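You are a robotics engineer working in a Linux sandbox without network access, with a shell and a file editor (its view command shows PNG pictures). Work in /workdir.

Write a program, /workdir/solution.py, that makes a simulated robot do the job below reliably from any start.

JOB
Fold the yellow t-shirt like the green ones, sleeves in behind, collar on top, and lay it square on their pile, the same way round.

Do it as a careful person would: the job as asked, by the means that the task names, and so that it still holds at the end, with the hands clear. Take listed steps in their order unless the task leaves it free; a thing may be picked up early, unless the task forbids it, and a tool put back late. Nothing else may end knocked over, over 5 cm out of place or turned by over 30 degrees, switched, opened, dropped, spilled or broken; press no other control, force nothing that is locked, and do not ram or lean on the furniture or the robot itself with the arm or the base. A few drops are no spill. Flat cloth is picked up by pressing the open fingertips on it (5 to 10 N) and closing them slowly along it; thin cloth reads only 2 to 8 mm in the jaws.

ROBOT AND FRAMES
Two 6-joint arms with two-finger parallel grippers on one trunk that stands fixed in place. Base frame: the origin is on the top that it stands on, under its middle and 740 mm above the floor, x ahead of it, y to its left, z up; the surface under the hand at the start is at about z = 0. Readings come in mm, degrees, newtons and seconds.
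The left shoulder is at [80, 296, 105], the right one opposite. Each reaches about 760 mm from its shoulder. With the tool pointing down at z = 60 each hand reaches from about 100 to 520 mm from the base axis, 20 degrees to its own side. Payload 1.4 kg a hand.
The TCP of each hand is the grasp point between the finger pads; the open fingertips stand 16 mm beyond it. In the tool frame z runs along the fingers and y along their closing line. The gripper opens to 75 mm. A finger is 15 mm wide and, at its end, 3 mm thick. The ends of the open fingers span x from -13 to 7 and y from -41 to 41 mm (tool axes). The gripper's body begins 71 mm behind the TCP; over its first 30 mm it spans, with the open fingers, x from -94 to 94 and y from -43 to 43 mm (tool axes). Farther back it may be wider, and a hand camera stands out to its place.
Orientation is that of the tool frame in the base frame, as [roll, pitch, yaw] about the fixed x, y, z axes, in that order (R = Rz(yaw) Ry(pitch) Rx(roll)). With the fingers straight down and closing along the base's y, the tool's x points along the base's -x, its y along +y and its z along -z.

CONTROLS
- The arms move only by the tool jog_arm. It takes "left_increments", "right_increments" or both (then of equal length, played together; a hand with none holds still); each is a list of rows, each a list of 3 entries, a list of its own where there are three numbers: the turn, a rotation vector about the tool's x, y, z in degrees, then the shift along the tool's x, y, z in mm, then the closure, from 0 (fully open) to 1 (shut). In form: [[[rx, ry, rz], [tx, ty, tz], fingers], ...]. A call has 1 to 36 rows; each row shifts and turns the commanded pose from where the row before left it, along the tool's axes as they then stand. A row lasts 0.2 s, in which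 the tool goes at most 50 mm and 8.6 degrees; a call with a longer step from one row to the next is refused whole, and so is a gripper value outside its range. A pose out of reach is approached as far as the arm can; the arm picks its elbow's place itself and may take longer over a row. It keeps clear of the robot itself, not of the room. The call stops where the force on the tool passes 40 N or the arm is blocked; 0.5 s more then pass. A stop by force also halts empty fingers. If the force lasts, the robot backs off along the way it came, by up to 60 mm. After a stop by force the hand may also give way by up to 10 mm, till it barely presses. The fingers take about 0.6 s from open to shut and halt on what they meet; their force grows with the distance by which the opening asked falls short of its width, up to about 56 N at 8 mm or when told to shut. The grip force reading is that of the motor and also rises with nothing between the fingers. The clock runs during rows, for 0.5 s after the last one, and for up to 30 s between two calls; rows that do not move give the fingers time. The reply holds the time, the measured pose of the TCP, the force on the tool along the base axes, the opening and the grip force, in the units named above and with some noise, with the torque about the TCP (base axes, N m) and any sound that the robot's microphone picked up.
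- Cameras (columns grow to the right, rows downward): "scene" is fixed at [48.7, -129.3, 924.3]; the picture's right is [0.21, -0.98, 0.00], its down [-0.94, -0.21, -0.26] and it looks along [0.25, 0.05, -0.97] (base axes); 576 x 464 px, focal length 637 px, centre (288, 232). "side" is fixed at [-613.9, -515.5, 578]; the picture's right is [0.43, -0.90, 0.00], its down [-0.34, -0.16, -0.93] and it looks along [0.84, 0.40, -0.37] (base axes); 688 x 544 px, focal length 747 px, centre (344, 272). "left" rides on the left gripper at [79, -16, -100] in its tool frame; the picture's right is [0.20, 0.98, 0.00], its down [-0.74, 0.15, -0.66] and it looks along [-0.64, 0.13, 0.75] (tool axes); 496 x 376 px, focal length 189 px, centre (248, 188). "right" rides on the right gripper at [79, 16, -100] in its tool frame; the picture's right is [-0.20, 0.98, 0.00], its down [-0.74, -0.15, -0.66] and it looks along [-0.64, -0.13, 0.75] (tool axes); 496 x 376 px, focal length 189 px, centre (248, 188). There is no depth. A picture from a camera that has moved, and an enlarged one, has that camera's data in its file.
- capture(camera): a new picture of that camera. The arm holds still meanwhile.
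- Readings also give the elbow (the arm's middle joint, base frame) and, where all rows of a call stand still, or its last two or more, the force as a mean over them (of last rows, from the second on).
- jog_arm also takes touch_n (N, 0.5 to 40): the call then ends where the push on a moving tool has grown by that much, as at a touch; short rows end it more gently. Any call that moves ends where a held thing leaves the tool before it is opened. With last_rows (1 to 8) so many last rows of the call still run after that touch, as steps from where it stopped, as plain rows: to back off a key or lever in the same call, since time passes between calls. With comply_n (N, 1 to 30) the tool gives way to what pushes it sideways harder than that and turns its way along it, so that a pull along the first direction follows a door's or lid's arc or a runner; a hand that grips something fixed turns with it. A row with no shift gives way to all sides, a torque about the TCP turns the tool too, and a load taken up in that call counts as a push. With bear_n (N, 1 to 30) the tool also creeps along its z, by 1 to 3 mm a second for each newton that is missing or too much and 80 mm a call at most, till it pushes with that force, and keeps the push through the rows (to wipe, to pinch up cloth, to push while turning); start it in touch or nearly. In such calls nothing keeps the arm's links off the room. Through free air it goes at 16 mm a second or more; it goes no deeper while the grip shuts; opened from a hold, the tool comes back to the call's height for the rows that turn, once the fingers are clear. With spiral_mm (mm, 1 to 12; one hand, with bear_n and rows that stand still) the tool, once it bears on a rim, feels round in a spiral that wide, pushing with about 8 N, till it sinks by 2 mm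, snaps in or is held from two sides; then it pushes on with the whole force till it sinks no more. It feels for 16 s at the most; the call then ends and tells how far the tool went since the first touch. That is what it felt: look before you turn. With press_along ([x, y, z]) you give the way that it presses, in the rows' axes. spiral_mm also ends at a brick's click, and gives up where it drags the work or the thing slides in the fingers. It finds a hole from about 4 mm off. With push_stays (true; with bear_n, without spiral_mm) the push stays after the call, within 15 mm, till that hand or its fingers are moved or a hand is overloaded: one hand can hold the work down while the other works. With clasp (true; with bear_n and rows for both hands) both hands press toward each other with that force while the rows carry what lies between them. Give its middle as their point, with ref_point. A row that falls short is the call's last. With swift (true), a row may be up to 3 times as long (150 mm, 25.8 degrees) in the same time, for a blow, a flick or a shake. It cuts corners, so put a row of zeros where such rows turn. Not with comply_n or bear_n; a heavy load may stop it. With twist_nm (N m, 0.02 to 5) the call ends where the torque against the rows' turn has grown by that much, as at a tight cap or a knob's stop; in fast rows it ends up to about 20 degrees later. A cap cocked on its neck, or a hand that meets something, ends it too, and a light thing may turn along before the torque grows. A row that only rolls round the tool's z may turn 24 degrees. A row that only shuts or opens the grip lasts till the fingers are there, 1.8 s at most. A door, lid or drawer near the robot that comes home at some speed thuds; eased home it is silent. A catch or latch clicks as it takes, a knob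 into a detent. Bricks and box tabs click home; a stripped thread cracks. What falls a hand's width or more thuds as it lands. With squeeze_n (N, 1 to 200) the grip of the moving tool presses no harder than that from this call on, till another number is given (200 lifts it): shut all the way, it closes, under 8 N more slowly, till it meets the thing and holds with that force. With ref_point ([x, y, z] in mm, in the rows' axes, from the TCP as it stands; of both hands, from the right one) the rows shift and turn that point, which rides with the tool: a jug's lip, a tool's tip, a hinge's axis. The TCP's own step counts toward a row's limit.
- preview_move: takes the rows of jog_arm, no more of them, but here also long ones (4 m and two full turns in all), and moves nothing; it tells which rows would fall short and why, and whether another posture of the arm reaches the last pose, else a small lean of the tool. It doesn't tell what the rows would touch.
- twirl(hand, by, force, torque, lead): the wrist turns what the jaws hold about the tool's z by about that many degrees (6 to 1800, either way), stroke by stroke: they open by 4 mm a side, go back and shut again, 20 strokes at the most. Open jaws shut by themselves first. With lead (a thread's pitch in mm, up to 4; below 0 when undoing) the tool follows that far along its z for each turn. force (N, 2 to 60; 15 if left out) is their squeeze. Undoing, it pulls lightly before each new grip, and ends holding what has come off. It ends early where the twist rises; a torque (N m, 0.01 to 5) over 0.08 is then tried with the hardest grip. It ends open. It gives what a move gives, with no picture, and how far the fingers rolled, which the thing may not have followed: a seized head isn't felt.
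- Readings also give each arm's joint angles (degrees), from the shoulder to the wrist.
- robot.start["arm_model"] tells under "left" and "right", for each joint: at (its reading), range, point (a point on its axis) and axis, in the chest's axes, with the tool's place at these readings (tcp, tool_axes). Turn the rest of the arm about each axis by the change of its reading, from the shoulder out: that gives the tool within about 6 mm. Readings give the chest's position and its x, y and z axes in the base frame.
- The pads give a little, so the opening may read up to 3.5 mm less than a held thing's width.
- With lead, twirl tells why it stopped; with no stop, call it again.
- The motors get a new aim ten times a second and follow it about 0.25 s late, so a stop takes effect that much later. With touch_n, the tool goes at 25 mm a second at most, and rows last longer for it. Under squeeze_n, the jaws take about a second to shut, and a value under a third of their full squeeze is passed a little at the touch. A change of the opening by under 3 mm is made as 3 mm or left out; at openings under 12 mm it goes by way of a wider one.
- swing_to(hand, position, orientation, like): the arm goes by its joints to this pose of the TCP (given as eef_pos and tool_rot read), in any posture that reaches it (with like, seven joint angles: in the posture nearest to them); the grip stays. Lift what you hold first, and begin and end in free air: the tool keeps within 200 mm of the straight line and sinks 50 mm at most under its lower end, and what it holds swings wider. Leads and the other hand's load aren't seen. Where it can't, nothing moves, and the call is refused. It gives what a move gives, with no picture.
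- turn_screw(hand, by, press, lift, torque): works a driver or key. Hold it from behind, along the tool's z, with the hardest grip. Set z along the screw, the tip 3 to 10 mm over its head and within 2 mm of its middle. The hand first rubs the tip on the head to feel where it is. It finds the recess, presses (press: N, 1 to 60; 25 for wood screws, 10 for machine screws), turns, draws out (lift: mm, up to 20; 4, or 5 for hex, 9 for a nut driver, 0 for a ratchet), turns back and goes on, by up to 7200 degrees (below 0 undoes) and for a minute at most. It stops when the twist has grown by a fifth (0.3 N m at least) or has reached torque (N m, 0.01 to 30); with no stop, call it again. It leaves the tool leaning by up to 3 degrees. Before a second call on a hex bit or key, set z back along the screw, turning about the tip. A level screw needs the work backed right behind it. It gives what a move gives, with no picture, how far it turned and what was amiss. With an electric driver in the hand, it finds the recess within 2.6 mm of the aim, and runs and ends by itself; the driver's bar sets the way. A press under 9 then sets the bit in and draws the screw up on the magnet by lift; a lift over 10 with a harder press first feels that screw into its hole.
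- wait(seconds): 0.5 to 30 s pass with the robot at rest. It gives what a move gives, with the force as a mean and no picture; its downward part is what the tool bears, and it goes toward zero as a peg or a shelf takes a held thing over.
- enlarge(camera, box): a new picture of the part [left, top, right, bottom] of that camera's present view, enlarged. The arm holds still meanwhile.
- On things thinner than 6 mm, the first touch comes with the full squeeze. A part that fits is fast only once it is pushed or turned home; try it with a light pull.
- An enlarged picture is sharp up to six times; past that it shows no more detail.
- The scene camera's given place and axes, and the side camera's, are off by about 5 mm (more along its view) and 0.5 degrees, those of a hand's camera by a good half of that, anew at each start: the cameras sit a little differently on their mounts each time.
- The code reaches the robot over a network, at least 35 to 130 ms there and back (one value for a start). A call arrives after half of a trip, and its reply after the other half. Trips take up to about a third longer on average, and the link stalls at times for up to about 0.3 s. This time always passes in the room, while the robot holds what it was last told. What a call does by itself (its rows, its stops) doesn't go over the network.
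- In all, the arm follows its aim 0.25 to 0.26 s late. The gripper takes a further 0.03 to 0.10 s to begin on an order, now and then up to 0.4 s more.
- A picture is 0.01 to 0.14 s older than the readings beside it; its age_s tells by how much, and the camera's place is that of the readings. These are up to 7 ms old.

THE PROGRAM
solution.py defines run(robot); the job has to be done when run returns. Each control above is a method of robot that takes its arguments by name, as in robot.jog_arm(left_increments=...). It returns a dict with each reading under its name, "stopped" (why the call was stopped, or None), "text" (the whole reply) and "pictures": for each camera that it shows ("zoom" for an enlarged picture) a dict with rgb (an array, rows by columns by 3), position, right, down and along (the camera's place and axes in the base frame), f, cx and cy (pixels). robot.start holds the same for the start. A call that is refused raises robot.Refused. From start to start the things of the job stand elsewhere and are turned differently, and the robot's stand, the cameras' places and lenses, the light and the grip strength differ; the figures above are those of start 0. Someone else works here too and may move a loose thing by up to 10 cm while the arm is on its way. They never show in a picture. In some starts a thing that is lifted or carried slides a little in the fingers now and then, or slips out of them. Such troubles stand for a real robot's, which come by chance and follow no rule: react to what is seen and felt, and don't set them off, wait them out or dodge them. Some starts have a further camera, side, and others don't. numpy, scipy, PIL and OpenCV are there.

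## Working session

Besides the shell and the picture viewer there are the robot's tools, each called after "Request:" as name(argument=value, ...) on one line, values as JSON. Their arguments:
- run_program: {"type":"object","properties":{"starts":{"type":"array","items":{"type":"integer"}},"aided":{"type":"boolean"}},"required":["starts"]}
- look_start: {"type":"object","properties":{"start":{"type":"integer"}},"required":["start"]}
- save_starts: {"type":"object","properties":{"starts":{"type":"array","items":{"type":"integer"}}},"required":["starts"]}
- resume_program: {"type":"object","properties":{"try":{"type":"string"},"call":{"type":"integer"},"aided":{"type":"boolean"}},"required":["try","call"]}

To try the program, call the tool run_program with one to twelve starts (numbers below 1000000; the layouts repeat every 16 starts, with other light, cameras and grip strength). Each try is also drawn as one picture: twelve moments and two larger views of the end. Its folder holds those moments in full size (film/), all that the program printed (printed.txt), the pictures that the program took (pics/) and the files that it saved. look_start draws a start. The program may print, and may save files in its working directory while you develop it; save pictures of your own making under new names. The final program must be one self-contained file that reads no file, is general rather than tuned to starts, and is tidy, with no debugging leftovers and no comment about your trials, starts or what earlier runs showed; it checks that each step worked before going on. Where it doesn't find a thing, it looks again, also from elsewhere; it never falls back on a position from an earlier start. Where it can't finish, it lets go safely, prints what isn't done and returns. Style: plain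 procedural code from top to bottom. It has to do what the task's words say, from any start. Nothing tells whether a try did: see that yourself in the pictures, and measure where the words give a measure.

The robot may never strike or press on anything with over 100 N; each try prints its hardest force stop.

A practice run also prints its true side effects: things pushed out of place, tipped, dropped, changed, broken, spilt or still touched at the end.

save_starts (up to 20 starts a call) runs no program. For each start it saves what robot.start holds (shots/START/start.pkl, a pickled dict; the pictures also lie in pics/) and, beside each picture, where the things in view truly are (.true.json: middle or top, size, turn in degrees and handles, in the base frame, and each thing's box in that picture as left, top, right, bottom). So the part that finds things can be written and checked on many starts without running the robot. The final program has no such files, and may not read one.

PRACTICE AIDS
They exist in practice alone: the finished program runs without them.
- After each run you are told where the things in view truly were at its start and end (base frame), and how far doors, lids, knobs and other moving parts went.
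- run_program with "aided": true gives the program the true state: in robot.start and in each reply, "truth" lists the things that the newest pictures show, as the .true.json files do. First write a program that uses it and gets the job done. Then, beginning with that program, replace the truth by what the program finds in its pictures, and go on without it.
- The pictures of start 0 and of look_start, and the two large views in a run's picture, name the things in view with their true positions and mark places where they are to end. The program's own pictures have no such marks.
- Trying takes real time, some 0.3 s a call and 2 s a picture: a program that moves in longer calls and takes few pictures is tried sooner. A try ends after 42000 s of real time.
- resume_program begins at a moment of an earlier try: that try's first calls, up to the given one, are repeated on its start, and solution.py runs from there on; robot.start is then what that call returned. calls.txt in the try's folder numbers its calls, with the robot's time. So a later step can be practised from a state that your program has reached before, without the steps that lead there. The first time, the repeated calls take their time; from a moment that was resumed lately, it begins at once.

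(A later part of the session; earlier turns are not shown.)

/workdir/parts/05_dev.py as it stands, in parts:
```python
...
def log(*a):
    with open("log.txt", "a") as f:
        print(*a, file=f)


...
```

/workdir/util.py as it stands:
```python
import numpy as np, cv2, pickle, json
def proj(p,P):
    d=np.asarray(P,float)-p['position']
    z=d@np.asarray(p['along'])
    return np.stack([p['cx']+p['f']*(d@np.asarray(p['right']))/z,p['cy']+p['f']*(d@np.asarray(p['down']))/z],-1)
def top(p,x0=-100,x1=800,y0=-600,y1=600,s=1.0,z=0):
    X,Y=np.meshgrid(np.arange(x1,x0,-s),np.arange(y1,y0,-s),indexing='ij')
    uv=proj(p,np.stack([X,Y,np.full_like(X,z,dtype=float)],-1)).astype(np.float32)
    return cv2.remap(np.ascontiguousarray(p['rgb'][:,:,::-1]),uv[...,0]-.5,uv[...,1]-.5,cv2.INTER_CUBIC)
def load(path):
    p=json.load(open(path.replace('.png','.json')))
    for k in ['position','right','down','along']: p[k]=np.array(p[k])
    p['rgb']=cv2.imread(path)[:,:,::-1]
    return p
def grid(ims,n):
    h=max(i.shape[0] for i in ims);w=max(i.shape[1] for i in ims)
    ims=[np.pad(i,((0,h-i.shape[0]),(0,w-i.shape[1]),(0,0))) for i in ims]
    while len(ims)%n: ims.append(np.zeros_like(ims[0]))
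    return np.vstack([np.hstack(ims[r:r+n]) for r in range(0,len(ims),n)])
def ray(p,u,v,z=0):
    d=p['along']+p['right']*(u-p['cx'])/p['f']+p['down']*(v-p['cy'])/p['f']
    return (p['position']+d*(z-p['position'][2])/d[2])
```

```bash
cd /workdir && for k in 3 4 5 6 7 8 9 10 11; do echo "=== $k"; grep -E "LOOK|flat|STRIP|HALF|BOX|PILE|NEAR|TURN|turned|placed|FINAL|STOP|REACH|ARMS|GRIP|UNFIN" runs/017_start$k/log.txt | sed -e 's/(the readings are from after the stop); the commanded pose is now the measured one//; s/the force on the tool passed its limit//; s/array//g; s/  */ /g; s/STRIP \([0-9.]*\) \[\[.*\]\]/STRIP \1/' | cut -c1-170; done
```

```text
=== 3
LOOK 2.4 area 30 print 0
LOOK 45.9 area 113 print 0
LOOK 71.3 area 137 print 0
 flat 137 316 429 16.0 [217. 455.] 45
STOP None ["row 3 (row 3: the arm can't take that pose from this posture; short by 5.0 mm and 0.0 degr"] [([556.0, 28.0, 33.0], [-4.7, 4.8, 0.1]), ([402.0, -197.0, 12.0],
STRIP 124.1 [112. 107.]
STRIP 136.3 [108. 109.]
STOP None ['row 3 (row 3: joint 4 at its end (1 is at the shoulder); short by 12.0 mm and 0.0 degrees)'] [([509.0, 39.0, 31.0], [-0.5, -0.2, 0.5])]
STRIP 155.7 [108. 111.]
STOP stopped in row 3 (left hand): at 43 N [] [([521.0, 74.0, 8.0], [-9.2, 5.7, -2.3])]
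STRIP 169.6 [111. 116.]
STRIP 181.0 [111. 107.]
HALF 181.0 415 208 [[8.0, 92.0], [20.0, 102.0]] -9
BOX 201.5 [255. -47.] -131 [202. 224.] 0.97 9
PILE 205.1 [ 463. -420. 310. 45. 30. 90. 1.] [ 444.3 -423.8 18.3 -2.7 0.4 18.4] 0.94 1.8
NEAR [ 394. -324. 190. 30. 0. 36. 1.] [ 465.2 -423.6 15.9 0.1 -7.1 6.8] 0.82 1.8
STOP None ['row 1 (row 1: the arm would meet the other arm; short by 7.0 mm and 0.0 degrees)'] [([248.0, 78.0, 24.0], [0.4, 0.9, 3.5]), ([388.0, -38.0, 26.0], [1.0, 0.0, 
STOP None ['row 5 (row 5: the arm would meet the other arm; short by 3.0 mm and 1.0 degrees)'] [([243.0, 73.0, 8.0], [0.6, 0.5, 7.8])]
STOP None ['row 2 (row 2: the arm would meet the other arm; short by 5.0 mm and 0.0 degrees)'] [([243.0, 74.0, 8.0], [1.3, -2.0, 7.5])]
STOP None ['row 2 (row 2: the arm would meet the other arm; short by 5.0 mm and 0.0 degrees)'] [([243.0, 74.0, 8.0], [1.2, -1.1, 8.3])]
=== 4
LOOK 2.4 area 31 print 0
LOOK 12.9 area 31 print 0
LOOK 63.1 area 59 print 35
LOOK 83.7 area 111 print 407
LOOK 121.5 area 111 print 321
STOP None ["row 2 (row 2: the arm would meet the robot's body; short by 4.0 mm and 0.0 degrees)"] [([85.0, 110.0, 9.0], [-0.7, 0.5, 4.2])]
LOOK 159.7 area 76 print 340
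STOP None ["row 2 (row 2: the arm would meet the robot's body; short by 5.0 mm and 0.0 degrees)"] [([88.0, 114.0, 12.0], [-0.4, 0.9, 3.7])]
LOOK 202.0 area 96 print 0
LOOK 239.9 area 78 print 238
STOP None ["row 2 (row 2: the arm would meet the robot's body; short by 8.0 mm and 0.0 degrees)"] [([97.0, 126.0, 17.0], [1.2, 1.6, 3.3])]
LOOK 279.3 area 76 print 0
UNFINISHED time cap
=== 5
LOOK 2.5 area 30 print 0
LOOK 45.7 area 101 print 0
LOOK 67.4 area 137 print 0
 flat 137 321 428 9.0 [212. 456.] 42
STRIP 103.4 [98. 99.]
HALF 103.4 437 192 [[17.0, 84.0], [20.0, 91.0]] -4
BOX 123.5 [225. -51.] -134 [184. 197.] 0.93 10
PILE 127.1 [ 463. -420. 310. 45. 30. 90. 1.] [ 477.7 -317.9 16.2 1.6 -0.7 16.6] 0.94 1.5
NEAR [ 428. -218. 250. 30. 0. 55. 1.] [ 480. -327.9 16.7 0.7 -0.5 13.4] 0.96 2.6
STOP None ['row 11 (row 11: the arm would meet the other arm; short by 24.0 mm and 4.0 degrees)', 'row 11 (row 11: the arm would meet the other arm; short by 26.0 mm and 
TURN [510. 330.] 22 [-5. -5. -4. -3. -3.] [([673., -15., 224., 67., -3., 57., 1.]), ([ 728., -153., 224., 62., 5., 80., 1.]), ([493., -86., 20., 29., 14., 41., 1.]), ([ 5
 turned 152.4 l [500,-93,41,32,12,42] e[7,-7,21] gap 7.6 r [543,-228,47,19,22,86] e[-5,-4,-15] gap 6.0
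 placed 161.0 r [425,-420,55,19,15,58] e[2,6,-3] gap 6.4
BOX 165.1 [ 461. -291.] 17 [191. 224.] 0.87 8
FINAL [-9. 30.] 1
=== 6
LOOK 2.7 area 30 print 0
LOOK 34.4 area 107 print 0
LOOK 55.8 area 135 print 0
 flat 135 313 423 13.0 [213. 450.] 45
STOP None ["row 3 (row 3: the arm can't take that pose from this posture; short by 9.0 mm and 1.0 degr"] [([556.0, 33.0, 28.0], [-3.1, 3.7, -0.1])]
STOP stopped in row 3 (left hand): at 48 N [] [([558.0, 32.0, 34.0], [-11.9, 8.8, -1.2]), ([351.0, -190.0, 3.0], [-0.9, 0.9, 1.5])]
STRIP 91.4 [ 92. 103.]
HALF 91.4 427 180 [[10.0, 95.0], [26.0, 92.0]] -4
BOX 107.9 [257. -50.] -139 [198. 218.] 0.98 12
PILE 111.4 [ 463. -370. 310. 45. 15. 90. 1.] [ 522.7 -382.1 80.4 1.2 3.3 16.7] 0.99 1.5
NEAR [ 423. -282. 130. 30. 0. -10. 1.] [ 547.4 -386.5 82.2 -0.7 3.2 14.8] 0.99 3.2
TURN [210. 190.] 78 [2. 2. 2. 1. 1.] [([220., 124., 238., 25., 3., -33., 1.]), ([395., 86., 238., 37., 4., 62., 1.]), ([175., -79., 20., -8., 16., -62., 1.]), ([ 351., -1
 turned 132.0 l [179,-65,26,-9,17,-60] e[3,14,6] gap 2.0 r [345,-121,57,12,20,50] e[-6,-4,-5] gap 3.8
 placed 141.5 r [609,-472,71,33,25,-8] e[-13,16,13] gap 3.8
BOX 146.5 [ 457. -361.] 85 [222. 265.] 0.92 13
FINAL [10. 69.] 5
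=== 7
LOOK 2.6 area 30 print 0
LOOK 44.5 area 100 print 0
LOOK 68.5 area 136 print 0
 flat 136 321 430 5.0 [205. 455.] 43
STRIP 102.1 [114. 101.]
STRIP 119.0 [ 99. 102.]
HALF 119.0 427 183 [[11.0, 88.0], [25.0, 106.0]] -16
STOP stopped in row 7 (left hand): the arm was blocked (arm near the other arm); the commanded pose is now the measured one [] [([405.0, 236.0, 8.0], [0.2, 0.7, 1.7]), ([
STOP None ['row 6 (row 6: the arm would meet the other arm; short by 3.0 mm and 0.0 degrees)'] [([405.0, 235.0, 6.0], [-7.1, 5.3, 6.7]), ([498.0, 146.0, 15.0], [7.7, 5.7,
STOP stopped in row 7 (left hand): the arm was blocked (arm near the other arm); the commanded pose is now the measured one [] [([406.0, 236.0, 8.0], [-0.5, -0.6, 1.8]), 
BOX 150.1 [237. -53.] -136 [174. 211.] 0.95 9
PILE 153.8 [ 463. -370. 310. 45. 15. 90. 1.] [ 396.6 -437.9 61.9 -1.6 2. 4.1] 0.98 1.8
PILE 155.6 [ 397. -438. 310. 45. 15. 90. 1.] [ 396.4 -433.8 61.9 -0.3 1.9 8.4] 0.98 1.7
NEAR [ 246. -384. 190. 30. 0. -7. 1.] [ 418. -438.6 62.5 1.6 -0. 14.9] 0.93 1.7
TURN [210. 170.] 62 [0. 0. 0. 0. 0.] [([252., 105., 214., 17., 4., -10., 1.]), ([395., 28., 214., 25., 14., 72., 1.]), ([165., -57., 20., -12., 24., -44., 1.]), ([ 307., 
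 turned 175.4 l [167,-62,23,-10,23,-43] e[2,-5,3] gap 4.0 r [304,-135,59,16,19,69] e[-3,-1,-3] gap 4.6
 placed 184.9 r [448,-537,63,8,24,-3] e[-9,9,5] gap 4.6
BOX 190.1 [ 403. -405.] 63 [223. 243.] 0.86 14
FINAL [29. 8.] 1
=== 8
LOOK 2.6 area 29 print 0
LOOK 39.9 area 116 print 0
STOP stopped in row 13 (right hand): at 71 N [] [([340.0, 240.0, 43.0], [-1.2, 1.0, -4.0]), ([519.0, 46.0, 39.0], [7.7, 6.1, 0.9])]
LOOK 67.0 area 134 print 0
 flat 134 319 408 12.0 [200. 427.] 44
STOP stopped in row 13 (right hand): at 92 N [] [([339.0, 240.0, 44.0], [-1.0, -0.6, -4.0]), ([525.0, 46.0, 48.0], [-4.5, -1.8, -3.9])]
LOOK 93.7 area 128 print 0
 flat 128 320 401 26.0 [214. 429.] 43
STOP stopped in row 13 (right hand): at 107 N [] [([337.0, 239.0, 40.0], [0.3, -0.3, -4.0]), ([538.0, 57.0, 58.0], [-7.6, -6.0, 2.3])]
LOOK 115.8 area 131 print 0
 flat 131 310 414 13.0 [212. 431.] 44
REACH right -7.3 [80. 45. -8. -7. 0. 10. 1.]
STRIP 151.8 [115. 114.]
STRIP 168.1 [107. 118.]
STRIP 183.2 [107. 112.]
STRIP 197.6 [107. 122.]
STRIP 213.1 [107. 107.]
HALF 213.1 427 199 [[13.0, 99.0], [33.0, 109.0]] 5
STOP stopped in row 6 (right hand): at 41 N [] [([489.0, 79.0, 28.0], [-8.5, -7.6, -3.0])]
STOP stopped in row 6 (right hand): at 46 N [] [([477.0, 90.0, 28.0], [-3.4, -4.4, -0.6])]
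BOX 246.0 [215. -52.] -138 [201. 234.] 0.94 11
PILE 249.6 [ 463. -420. 310. 45. 30. 90. 1.] [ 486.7 -325.2 35.8 4.1 0.4 2.9] 0.99 1.7
NEAR [ 387. -275. 130. 45. 0. 34. 1.] [ 474.9 -370.6 113.9 -1.6 -2. -9.7] 0.86 20.7
=== 9
LOOK 2.5 area 30 print 0
LOOK 39.5 area 109 print 0
LOOK 61.0 area 133 print 0
 flat 133 315 429 13.0 [211. 451.] 44
STOP stopped in row 13 (left hand): at 75 N [] [([541.0, 54.0, 29.0], [-0.1, 0.5, -0.5]), ([386.0, -151.0, 31.0], [0.0, -1.4, -2.0])]
STOP None ["row 3 (row 3: the arm can't take that pose from this posture; short by 10.0 mm and 1.0 deg"] [([546.0, 37.0, 37.0], [-8.7, 5.9, -0.2])]
STOP stopped in row 2 (left hand): the arm was blocked; the commanded pose is now the measured one ["row 1 (row 1: the arm can't take that pose from this posture; short b
STRIP 107.0 [108. 101.]
HALF 107.0 424 189 [[9.0, 97.0], [27.0, 106.0]] 2
ARMS -10.0
BOX 133.7 [238. -39.] -140 [203. 197.] 0.97 10
PILE 137.3 [ 463. -420. 310. 45. 30. 90. 1.] [ 546.4 -382.8 18.8 -7. -5. 25.8] 0.89 2.2
PILE 139.0 [ 546. -383. 310. 45. 15. 90. 1.] [ 528.8 -379.6 19.5 -6.3 -2.7 28.3] 0.9 1.9
NEAR [ 479. -280. 250. 30. 0. 46. 1.] [ 554.5 -372.4 17.2 -1.5 -10.8 12.1] 0.78 1.8
TURN [510. 370.] 46 [ 20. 2. -16. -33. -44.] [([649., 53., 243., 60., 0., 33., 1.]), ([764., -61., 243., 84., 0., 63., 1.]), ([ 499., -100., 20., 34., 25., 14., 1.]), ([ 
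 turned 160.7 l [501,-102,28,35,23,15] e[2,-2,8] gap 4.8 r [624,-204,62,28,17,58] e[9,9,0] gap 1.9
 placed 169.4 r [493,-462,64,19,20,54] e[1,13,6] gap 1.9
BOX 173.7 [ 587. -350.] 6 [215. 264.] 0.91 15
FINAL [64. 8.] -14
=== 10
LOOK 2.6 area 30 print 0
LOOK 40.1 area 107 print 0
LOOK 66.7 area 139 print 0
 flat 139 322 432 5.0 [212. 453.] 42
STRIP 105.8 [116. 101.]
REACH right -4.4 [124. 17. -7. -8. 0. 35. 1.]
STRIP 122.3 [110. 98.]
STRIP 134.2 [112. 100.]
STRIP 150.4 [ 97. 100.]
HALF 150.4 430 188 [[17.0, 90.0], [21.0, 102.0]] -5
BOX 175.4 [233. -37.] -138 [186. 221.] 0.98 13
PILE 179.2 [ 463. -420. 310. 45. 30. 90. 1.] [ 460.9 -386.3 65.2 0.4 3.6 13.5] 0.98 1.7
NEAR [ 361. -236. 190. 15. 0. -1. 1.] [ 474.1 -392.6 65.5 -1.2 0.7 15.9] 0.89 2.3
TURN [210. 230.] 62 [2. 2. 2. 1. 1.] [([293., 156., 226., 19., 1., -3., 1.]), ([444., 74., 226., 36., 10., 72., 1.]), ([199., -17., 20., -9., 25., -42., 1.]), ([351., -99
 turned 197.5 l [201,-18,22,-7,25,-41] e[2,-1,2] gap 3.7 r [344,-102,55,16,19,69] e[-7,-3,-7] gap 2.8
 placed 206.7 r [513,-500,72,17,24,2] e[-9,6,14] gap 2.8
BOX 211.1 [ 433. -372.] 77 [222. 244.] 0.86 9
FINAL [ 1. 31.] 12
=== 11
LOOK 2.6 area 31 print 0
LOOK 34.3 area 109 print 0
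LOOK 60.5 area 133 print 0
 flat 133 320 424 20.0 [216. 447.] 40
STRIP 93.8 [124. 106.]
STRIP 108.1 [ 99. 107.]
HALF 108.1 429 190 [[5.0, 90.0], [21.0, 98.0]] -6
BOX 132.6 [247. -58.] -128 [209. 220.] 0.97 12
PILE 136.1 [ 463. -420. 310. 45. 30. 90. 1.] [ 472.1 -429.4 60. 2.5 0.7 21.2] 0.9 1.9
NEAR [ 372. -329. 190. 30. 0. -0. 1.] [ 491.7 -438. 59.5 1.4 -2.2 15.4] 0.85 3.3
TURN [270. 270.] 62 [-1. -1. -1. -1. -1.] [([371., 151., 249., 27., 0., 2., 1.]), ([520., 71., 249., 51., 0., 67., 1.]), ([266., -41., 20., -5., 26., -34., 1.]), ([ 416.,
 turned 156.3 l [264,-48,20,-3,25,-33] e[-2,-6,0] gap 1.0 r [412,-121,57,13,21,61] e[-3,1,-5] gap 1.4
 placed 165.5 r [516,-559,64,22,24,2] e[-6,6,6] gap 1.4
BOX 169.8 [ 458. -384.] 69 [224. 240.] 0.95 16
FINAL [32. 35.] 9
```

```bash
cd /workdir && python - <<'E'
import glob,re
from util import *
ims=[]
for k in [1,2,5,6,7,9,10,11]:
    f=sorted(glob.glob(f'runs/017_start{k}/pics/*_zoom.png'))[-1]
    im=cv2.imread(f); s=620/im.shape[1]; im=cv2.resize(im,None,fx=s,fy=s,interpolation=cv2.INTER_AREA)
    im=im[:, 90:530]
    cv2.putText(im,str(k),(3,18),0,0.7,(0,0,255),2); ims.append(im)
cv2.imwrite('v/a.png',grid(ims,4))
E
```

```text
(no output)
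```

View /workdir/v/a.png

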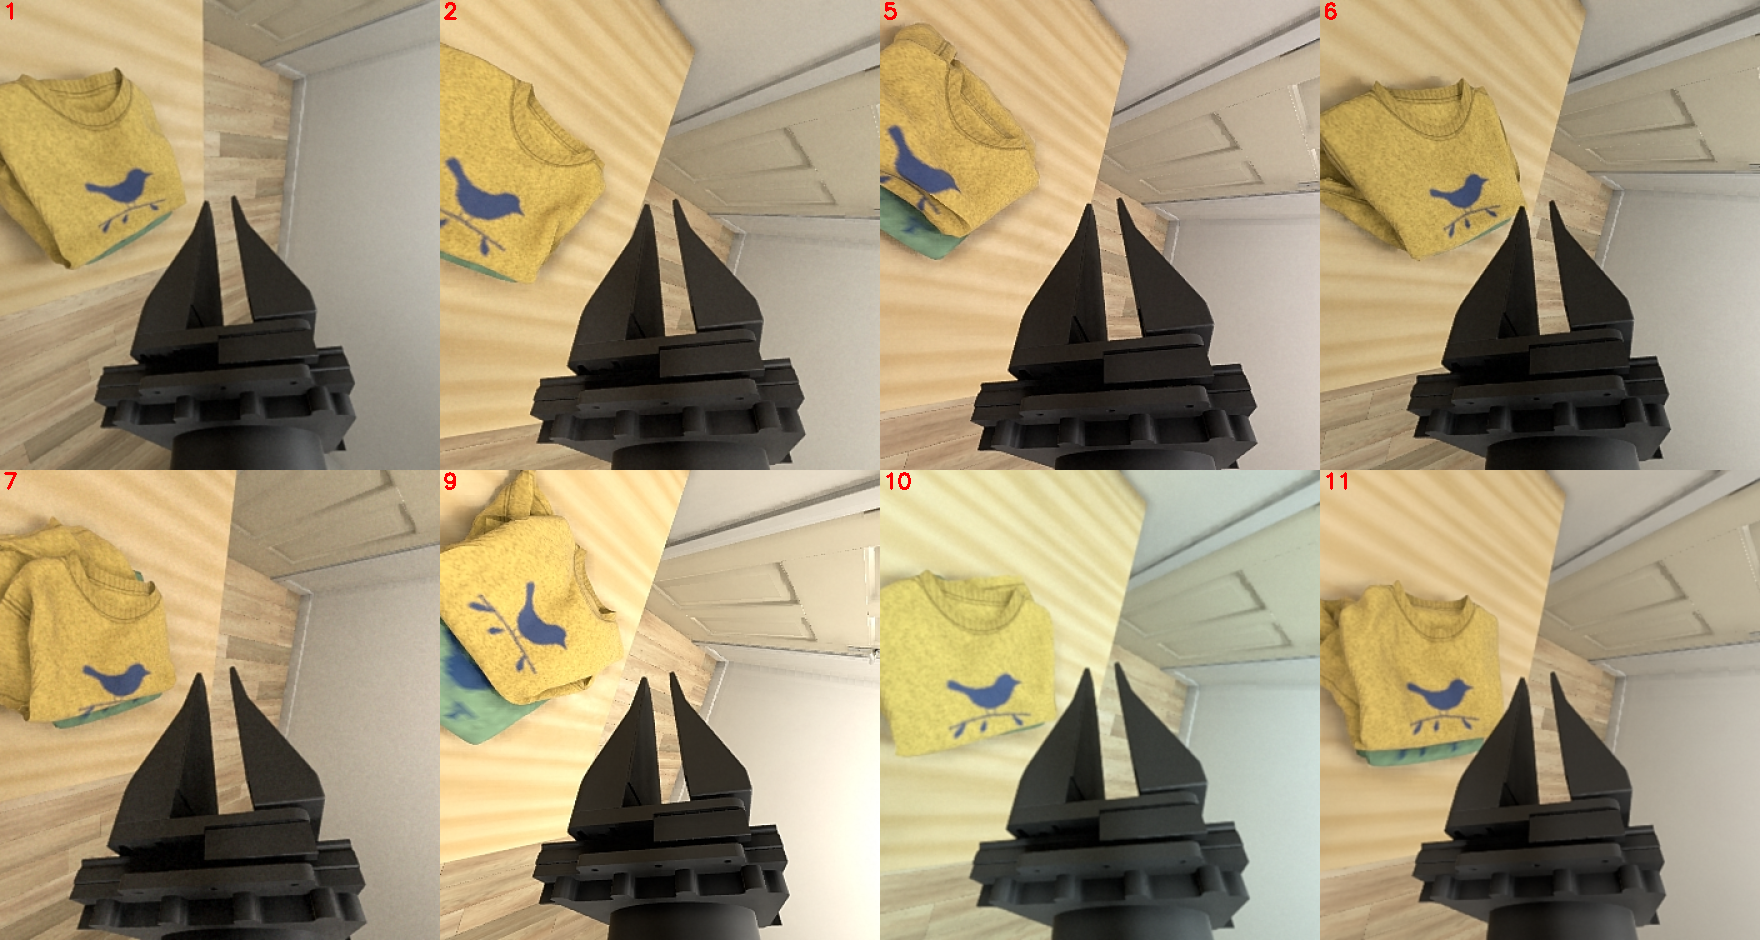

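```bash
cd /workdir && cat > sv.py <<'E'
import sys,glob,re,json
from util import *
# sv.py batch starts : strip, half fold, flipped, final from above (table frame: wall up)
b=sys.argv[1]; ks=sys.argv[2].split(','); idx=[int(i) for i in sys.argv[3].split(',')] if len(sys.argv)>3 else [-3,-2,-1]
OUT=np.array([.70,.714]); AL=np.array([.714,-.70])
def tt(p,t0,t1,n0,n1,s=1.25,z=8):
    N,T=np.meshgrid(np.arange(n1,n0,-s),np.arange(t0,t1,s),indexing='ij')
    P=np.concatenate([N[...,None]*OUT+T[...,None]*AL,np.full(N.shape+(1,),z)],-1)
    uv=proj(p,P).astype(np.float32)
    return cv2.remap(np.ascontiguousarray(p['rgb'][:,:,::-1]),uv[...,0]-.5,uv[...,1]-.5,cv2.INTER_CUBIC)
rows=[]
for k in ks:
    r=glob.glob(f'runs/{b}_start{k}')[0]
    fs=[f for f in sorted(glob.glob(r+'/pics/*_scene.png')) if '/000_' not in f]
    for i in idx:
        im=tt(load(fs[i]),20,420,-20,520,1.4)
        cv2.putText(im,k+' '+fs[i].split('/')[-1][:3],(3,14),0,0.5,(0,0,255),1); rows.append(im)
cv2.imwrite('v/a.png',grid(rows,int(sys.argv[4]) if len(sys.argv)>4 else 6))
E
python - <<'E'
import sys
sys.argv=['sv','017','1,2,5,6,7,9,10,11']
exec(open('sv.py').read())
E
```

```text
(no output)
```

View /workdir/v/a.png

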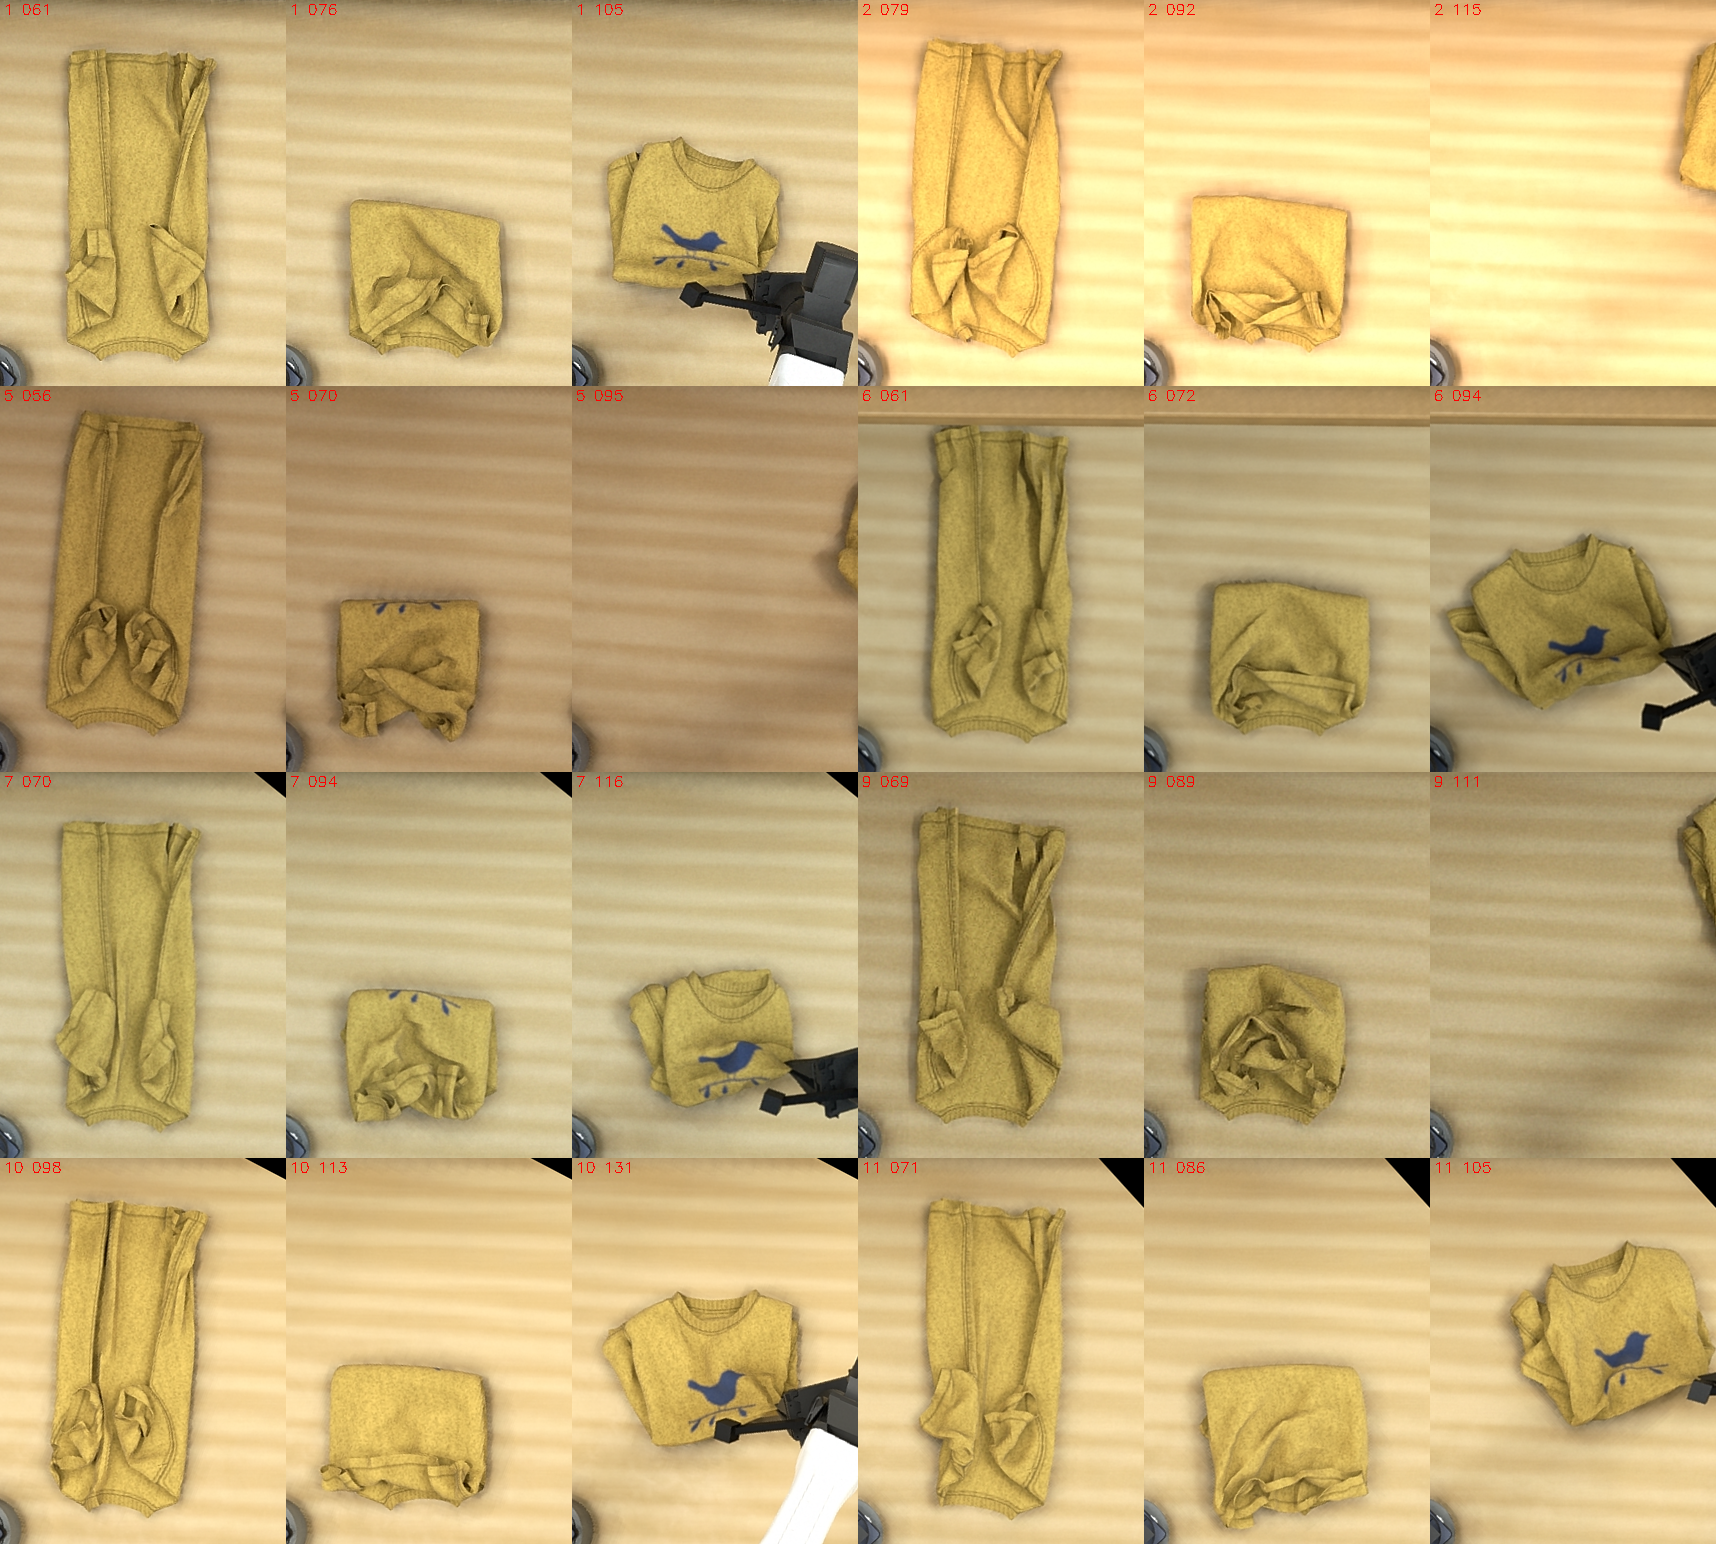

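```bash
cd /workdir && ls runs | sed 's/_start.*//' | uniq -c | tr '\n' ' '; for b in 012 013 014 015 016; do r=$(ls -d runs/${b}_* | head -1); echo; echo $r; grep -n "^def " $r/solution.py | awk '{print $2}' | sed 's/(.*//' | tail -22 | tr '\n' ' '; done
```

```text
      1 002       1 003       4 004       2 005      12 006      12 007       3 008       2 009      12 010       1 011       1 012       1 013       1 014       1 015      12 016      12 017 
runs/012_start9
carried grips_for leaned_apart arc project sample tints largest_patch yellow_mask outline_of on_table shirt_in edges_along body_frame seen_from_hand tn G look begin side_fold half_fold run 
runs/013_start9
held_at let_go carried grips_for leaned_apart arc project sample tints largest_patch yellow_mask outline_of on_table shirt_in edges_along body_frame seen_from_hand tn G look begin run 
runs/014_start9
held_at let_go carried grips_for leaned_apart arc project sample tints largest_patch yellow_mask outline_of on_table shirt_in edges_along body_frame seen_from_hand tn G look begin run 
runs/015_start9
held_at let_go carried grips_for leaned_apart arc project sample tints largest_patch yellow_mask outline_of on_table shirt_in edges_along body_frame seen_from_hand tn G look begin run 
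runs/016_start0
project sample tints largest_patch yellow_mask outline_of on_table shirt_in edges_along body_frame seen_from_hand tn G look begin H take side_fold half_fold box job run 
```

```bash
cd /workdir && for b in 013 014 015; do echo "== $b"; sed -n '/^def run/,$p' runs/${b}_start9/solution.py | cut -c1-220; ls runs/${b}_start9/pics | grep png | tr '\n' ' '; done
```

```text
== 013
def run(robot):
    v=begin(robot)
    shirt=look(robot); body=body_frame(shirt,-N); log(body)
    hem,axis=body['hem'],body['axis']; c=left_of(axis); L=body['length']
    e=edges_along(shirt['points'],hem,axis,[L-35])[0]
    wishes={}
    for hand,u in (('left',e[0]+16),('right',e[1]-16)):
        v0=edges_along(shirt['points'],hem,-c,[-u])[0,1]
        xy=hem+axis*(v0-18)+c*u
        wishes[hand]=(xy,heading(axis),90,xy-axis*340)
    grips=grips_for(wishes); log(np.round(list(grips.values())).tolist())
    taken=pinch(robot,grips,shirt)
    if not taken: return
    back=45; line=L-216
    routes={}
    for h in grips:
        v=(taken[h]-hem)@axis; end=taken[h]+axis*(2*(line-v)+back)
        st=changed(grips[h],xy=taken[h]+axis*back,z=4,closure=1.0)
        routes[h]=[changed(grips[h],z=8,closure=1.0)]+arc(h,st,end,24.0,0.36)
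    move(robot,leaned_apart(routes),speed=170); show('half')
    let_go(robot,grips,away={h:-axis*12 for h in grips},gap=20)
    shirt=look(robot,tn(205,350),180); truth(robot)
069_scene.png 070_scene.png 071_zoom.png 074_left.png 075_right.png == 014
def run(robot):
    v=begin(robot)
    shirt=look(robot); body=body_frame(shirt,-N); log(body)
    hem,axis=body['hem'],body['axis']; c=left_of(axis); L=body['length']
    e=edges_along(shirt['points'],hem,axis,[L-35])[0]
    wishes={}
    for hand,u in (('left',e[0]+16),('right',e[1]-16)):
        v0=edges_along(shirt['points'],hem,-c,[-u])[0,1]
        xy=hem+axis*(v0-18)+c*u
        wishes[hand]=(xy,heading(axis),90,xy-axis*340)
    grips=grips_for(wishes); log(np.round(list(grips.values())).tolist())
    taken=pinch(robot,grips,shirt)
    if not taken: return
    back=45; line=L-216
    routes={}
    for h in grips:
        v=(taken[h]-hem)@axis; end=taken[h]+axis*(2*(line-v)+back)
        st=changed(grips[h],xy=taken[h]+axis*back,z=4,closure=1.0)
        routes[h]=[changed(grips[h],z=8,closure=1.0)]+arc(h,st,end,24.0,0.36)
    move(robot,leaned_apart(routes),speed=170); show('half')
    let_go(robot,grips,away={h:-axis*12 for h in grips},gap=20)
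    shirt=look(robot,tn(205,350),180); truth(robot)
070_scene.png 071_scene.png 072_zoom.png 078_left.png 079_right.png 091_zoom.png 092_scene.png == 015
def run(robot):
    v=begin(robot)
    shirt=look(robot); body=body_frame(shirt,-N); log(body)
    hem,axis=body['hem'],body['axis']; c=left_of(axis); L=body['length']
    e=edges_along(shirt['points'],hem,axis,[L-35])[0]
    wishes={}
    for hand,u in (('left',e[0]+16),('right',e[1]-16)):
        v0=edges_along(shirt['points'],hem,-c,[-u])[0,1]
        xy=hem+axis*(v0-18)+c*u
        wishes[hand]=(xy,heading(axis),90,xy-axis*340)
    grips=grips_for(wishes); log(np.round(list(grips.values())).tolist())
    taken=pinch(robot,grips,shirt)
    if not taken: return
    back=0; line=L-214
    routes={}
    for h in grips:
        v=(taken[h]-hem)@axis; end=taken[h]+axis*(2*(line-v)+back)
        st=changed(grips[h],xy=taken[h]+axis*back,z=4,closure=1.0)
        routes[h]=[changed(grips[h],z=8,closure=1.0)]+arc(h,st,end,24.0,0.36)
    move(robot,leaned_apart(routes),speed=170); show('half')
    let_go(robot,grips,away={h:-axis*12 for h in grips},gap=20)
    shirt=look(robot,tn(205,350),180); truth(robot)
067_scene.png 068_scene.png 069_zoom.png 072_left.png 073_right.png 080_zoom.png 081_scene.png 
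```

```bash
cd /workdir && python - <<'E'
import glob
from util import *
src=open('sv.py').read()
exec(src[src.index('OUT='):src.index('rows=[]')])
ims=[]
for f in ['runs/014_start9/pics/072_zoom.png','runs/014_start9/pics/091_zoom.png','runs/015_start9/pics/080_zoom.png']:
    ims.append(tt(load(f),20,420,-20,520,1.0))
cv2.imwrite('v/a.png',grid(ims,3))
E
tail -3 runs/015_start9/log.txt | cut -c1-250
```

```text
pinch 125.7 l [164. -26.  12.] e[-2. -8. 23.] fz 13.4 gap 1.9/51.1 r [ 247. -117.    5.] e[-0.  1. 15.] fz 12.1 gap 6.3/8.2
half 129.8 l [441. 235.  27.] e[-10.  -4.   3.] fz 3.7 gap 1.9/51.4 r [521. 141.  23.] e[-13.  -4.  -1.] fz -2.1 gap 3.7/55.8
   truth [[[420,267,29],[524,121,1],[497,206,6],[445,244,15]],[475,165,33],0.22,57]
```

View /workdir/v/a.png

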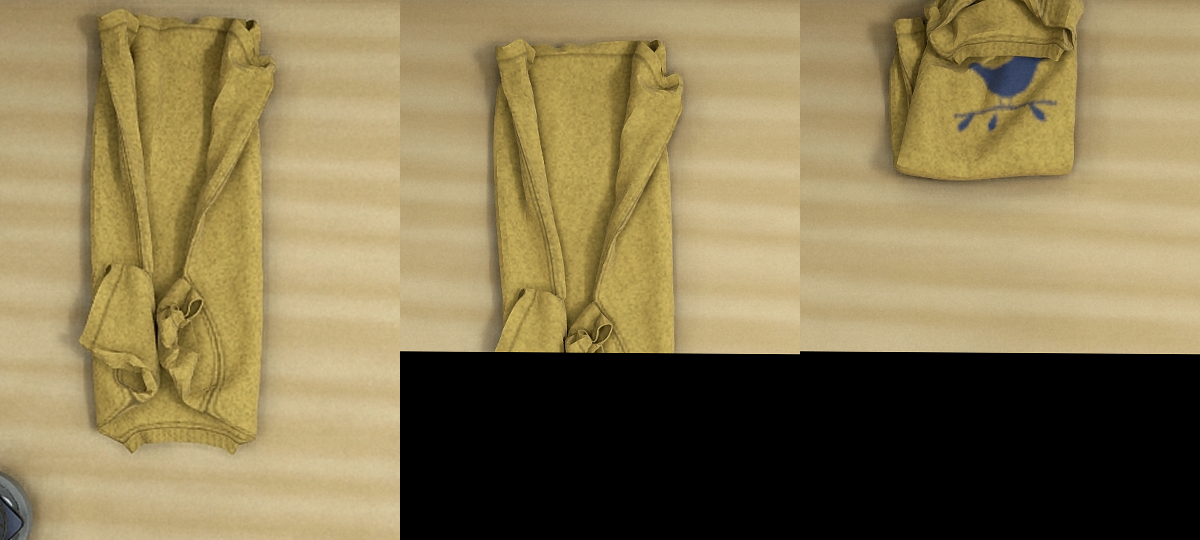

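```bash
cd /workdir && python - <<'E'
import re,json,numpy as np
np.set_printoptions(suppress=True,linewidth=200)
for k in [1,2,5,6,7,9,10,11]:
    L=open(f'runs/017_start{k}/log.txt').read().split('\n')
    def tr(i,step):
        while 'truth' not in L[i]: i+=step
        t=json.loads(L[i].split('truth')[1]); return np.array(t[0]+[t[1]]),t[3]
    ib=[i for i,l in enumerate(L) if l.startswith('BOX')][0]
    it=[i for i,l in enumerate(L) if 'turned' in l][0]
    ip=[i for i in range(it) if ' pinch ' in L[i]][-1]
    def hands(l): return [np.array(json.loads(x)) for x in re.findall(r'[lr] (\[[^\]]*\])',l)]
    def fr(l,r,s):
        m=(l[:2]+r[:2])/2; u=(r[:2]-l[:2]); w=np.linalg.norm(u); u=u/w; v=s*np.array([-u[1],u[0]]); return m,np.array([u,v]),w
    m,F,w=fr(*hands(L[ip]),-1); P,z=tr(ib,-1)
    print(k,'pre  w',round(w),((P[:,:2]-m)@F.T).round().astype(int).tolist(),z, re.findall(r'gap ([\d.]+)',L[ip]))
    m,F,w=fr(*hands(L[it]),1); P,z=tr(it,1)
    print(k,'post w',round(w),((P[:,:2]-m)@F.T).round().astype(int).tolist(),z)
E
grep -B6 -A3 "107 N" runs/017_start8/log.txt | cut -c1-200; nproc; which gcc cc g++ clang; python -c "import numba" 
```

```text
1 pre  w 166 [[-20, 167], [103, 111], [86, 49], [-82, 83], [16, 168]] 50 ['7.1', '6.4']
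1 post w 169 [[-87, 174], [100, 94], [97, 49], [-73, 123], [34, 176]] 64
2 pre  w 166 [[-76, 176], [47, 114], [-16, 69], [-72, 75], [-9, 178]] 44 ['2.4', '3.8']
2 post w 166 [[-84, 184], [118, 124], [9, 95], [-63, 122], [49, 189]] 61
5 pre  w 139 [[-64, 126], [30, 163], [35, 56], [-35, 16], [-15, 142]] 52 ['8.4', '6.8']
5 post w 142 [[-82, 148], [82, 162], [39, 81], [-37, 2], [-28, 122]] 69
6 pre  w 171 [[-47, 145], [83, 112], [73, 82], [-58, 55], [-16, 172]] 51 ['2.0', '3.8']
6 post w 175 [[-148, 166], [116, 141], [77, 60], [-97, 107], [22, 187]] 73
7 pre  w 153 [[-86, 113], [33, 105], [37, 26], [-125, 14], [-17, 122]] 54 ['4.6', '4.8']
7 post w 155 [[-75, 160], [85, 79], [38, 14], [-104, 36], [40, 133]] 80
9 pre  w 153 [[-67, 92], [23, 128], [50, 32], [-84, -4], [-59, 138]] 71 ['4.8', '1.9']
9 post w 160 [[-125, 155], [95, 113], [86, 107], [-64, 73], [-13, 203]] 56
10 pre  w 166 [[-108, 136], [47, 128], [31, 53], [-64, 70], [-6, 174]] 54 ['4.3', '3.1']
10 post w 166 [[-103, 175], [110, 70], [32, 70], [-61, 100], [33, 176]] 65
11 pre  w 171 [[-41, 222], [111, 138], [15, 66], [-108, 94], [-14, 186]] 45 ['1.1', '1.7']
11 post w 165 [[-120, 182], [89, 129], [41, 114], [-129, 108], [13, 212]] 65
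   truth [[[368,283,2],[550,52,2],[371,-151,13],[160,54,1]],[161,-107,2],0.86,32]
LOOK 93.7 area 128 print 0
  flat 128 320 401 26.0 [214. 429.] 43
  hem 297 12.0 [304. 310. 319.] 39
  hover 97.9 l [354,263,26,-2,0,42] e[-10,3,6] gap 37.3 r [529,44,29,33,1,-1] e[-4,-10,9] gap 37.0
  pinch 102.3 l [366,260,1,0,0,43] e[2,1,15] gap 3.2 r [551,71,27,42,2,-1] e[19,14,46] gap 2.7
STOP stopped in row 13 (right hand): the force on the tool passed its limit at 107 N (the readings are from after the stop); the commanded pose is now the measured one [] [([337.0, 239.0, 40.0], [0.3,
   truth [[[361,275,2],[544,38,2],[363,-171,10],[153,48,1]],[158,-120,2],0.87,29]
LOOK 115.8 area 131 print 0
  flat 131 310 414 13.0 [212. 431.] 44
2which: no gcc in (/usr/local/sbin:/usr/local/bin:/usr/sbin:/usr/bin:/sbin:/bin)
which: no cc in (/usr/local/sbin:/usr/local/bin:/usr/sbin:/usr/bin:/sbin:/bin)
which: no g++ in (/usr/local/sbin:/usr/local/bin:/usr/sbin:/usr/bin:/sbin:/bin)
which: no clang in (/usr/local/sbin:/usr/local/bin:/usr/sbin:/usr/bin:/sbin:/bin)
Traceback (most recent call last):
  File "<string>", line 1, in <module>
    import numba
ModuleNotFoundError: No module named 'numba'
```

```bash
cd /workdir && python - <<'E'
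import glob,re
from util import *
ims=[];tops=[]
piles={1:(397,-492,66),2:(500,-366,33),6:(525,-378,79),7:(406,-432,61),10:(470,-387,64),11:(469,-441,58)}
for k in piles:
    fs=sorted(glob.glob(f'runs/017_start{k}/pics/*_right.png'))
    im=cv2.imread(fs[-2]); cv2.putText(im,str(k),(3,18),0,0.7,(0,0,255),2); ims.append(im)
    p=load(fs[-1]); x,y,h=piles[k]; a=np.array([np.cos(np.radians(h)),np.sin(np.radians(h))]); r=np.array([a[1],-a[0]])
    N,T=np.meshgrid(np.arange(188,-188,-1.),np.arange(-200,200,1.),indexing='ij')
    P=np.concatenate([[x,y]+N[...,None]*a+T[...,None]*r,np.full(N.shape+(1,),55.)],-1); uv=proj(p,P).astype(np.float32)
    t=cv2.remap(np.ascontiguousarray(p['rgb'][:,:,::-1]),uv[...,0]-.5,uv[...,1]-.5,cv2.INTER_CUBIC)
    cv2.rectangle(t,(200-94,188-114),(200+94,188+114),(0,0,255),1); ims.append(t)
cv2.imwrite('v/a.png',grid(ims,4))
E
```

```text
(no output)
```

View /workdir/v/a.png

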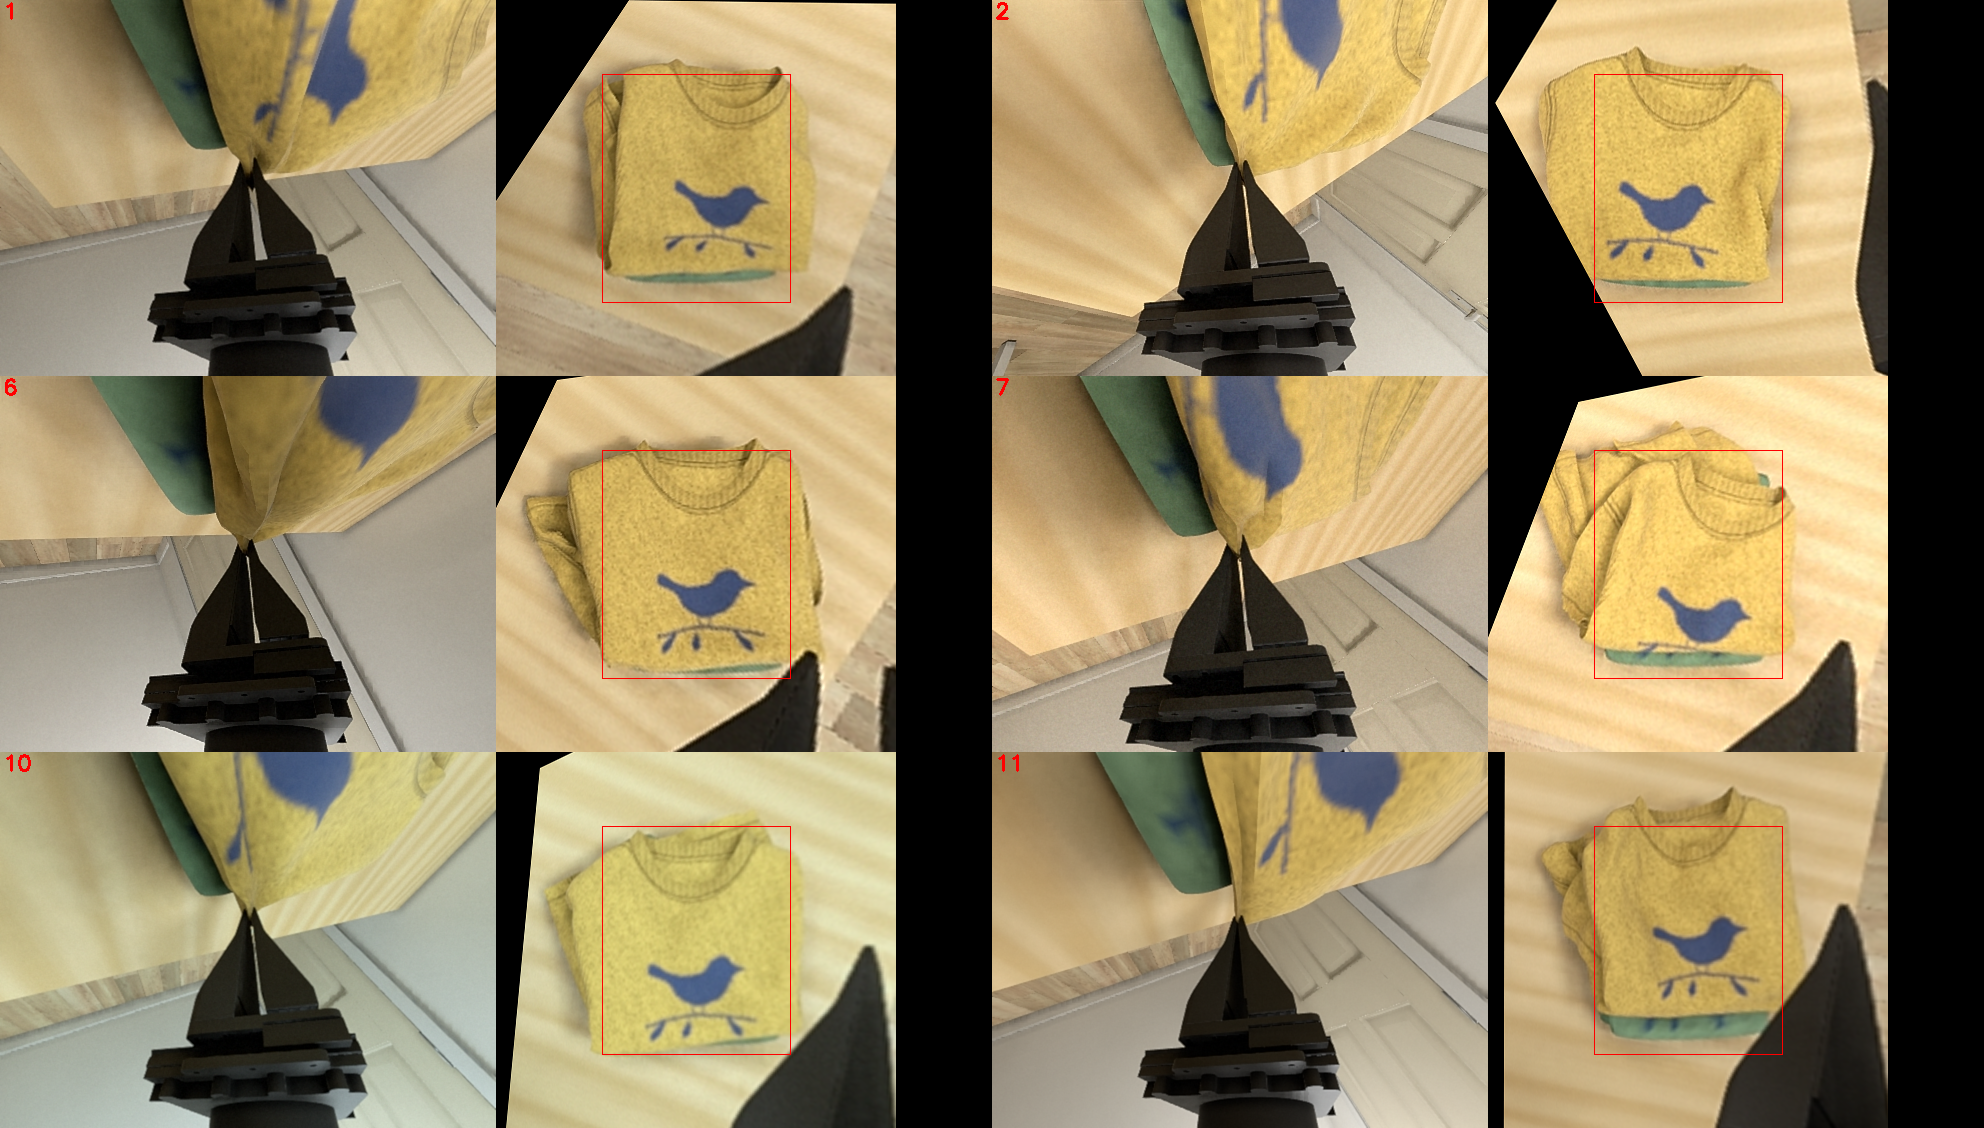

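```bash
cd /workdir && python - <<'E'
import glob,re
from util import *
src=open('sv.py').read()
exec(src[src.index('OUT='):src.index('rows=[]')])
ims=[]
for k in [0,1,2,3,5,6,7,9,10,11]:
    fs=[f for f in sorted(glob.glob(f'runs/017_start{k}/pics/*_scene.png')) if '/000_' not in f]
    for f in fs[3:6]:
        im=tt(load(f),-40,460,-10,500,1.6); cv2.putText(im,f'{k} '+f.split('/')[-1][:3],(3,14),0,0.5,(0,0,255),1); ims.append(im)
cv2.imwrite('v/a.png',grid(ims,6))
E
```

```text
(no output)
```

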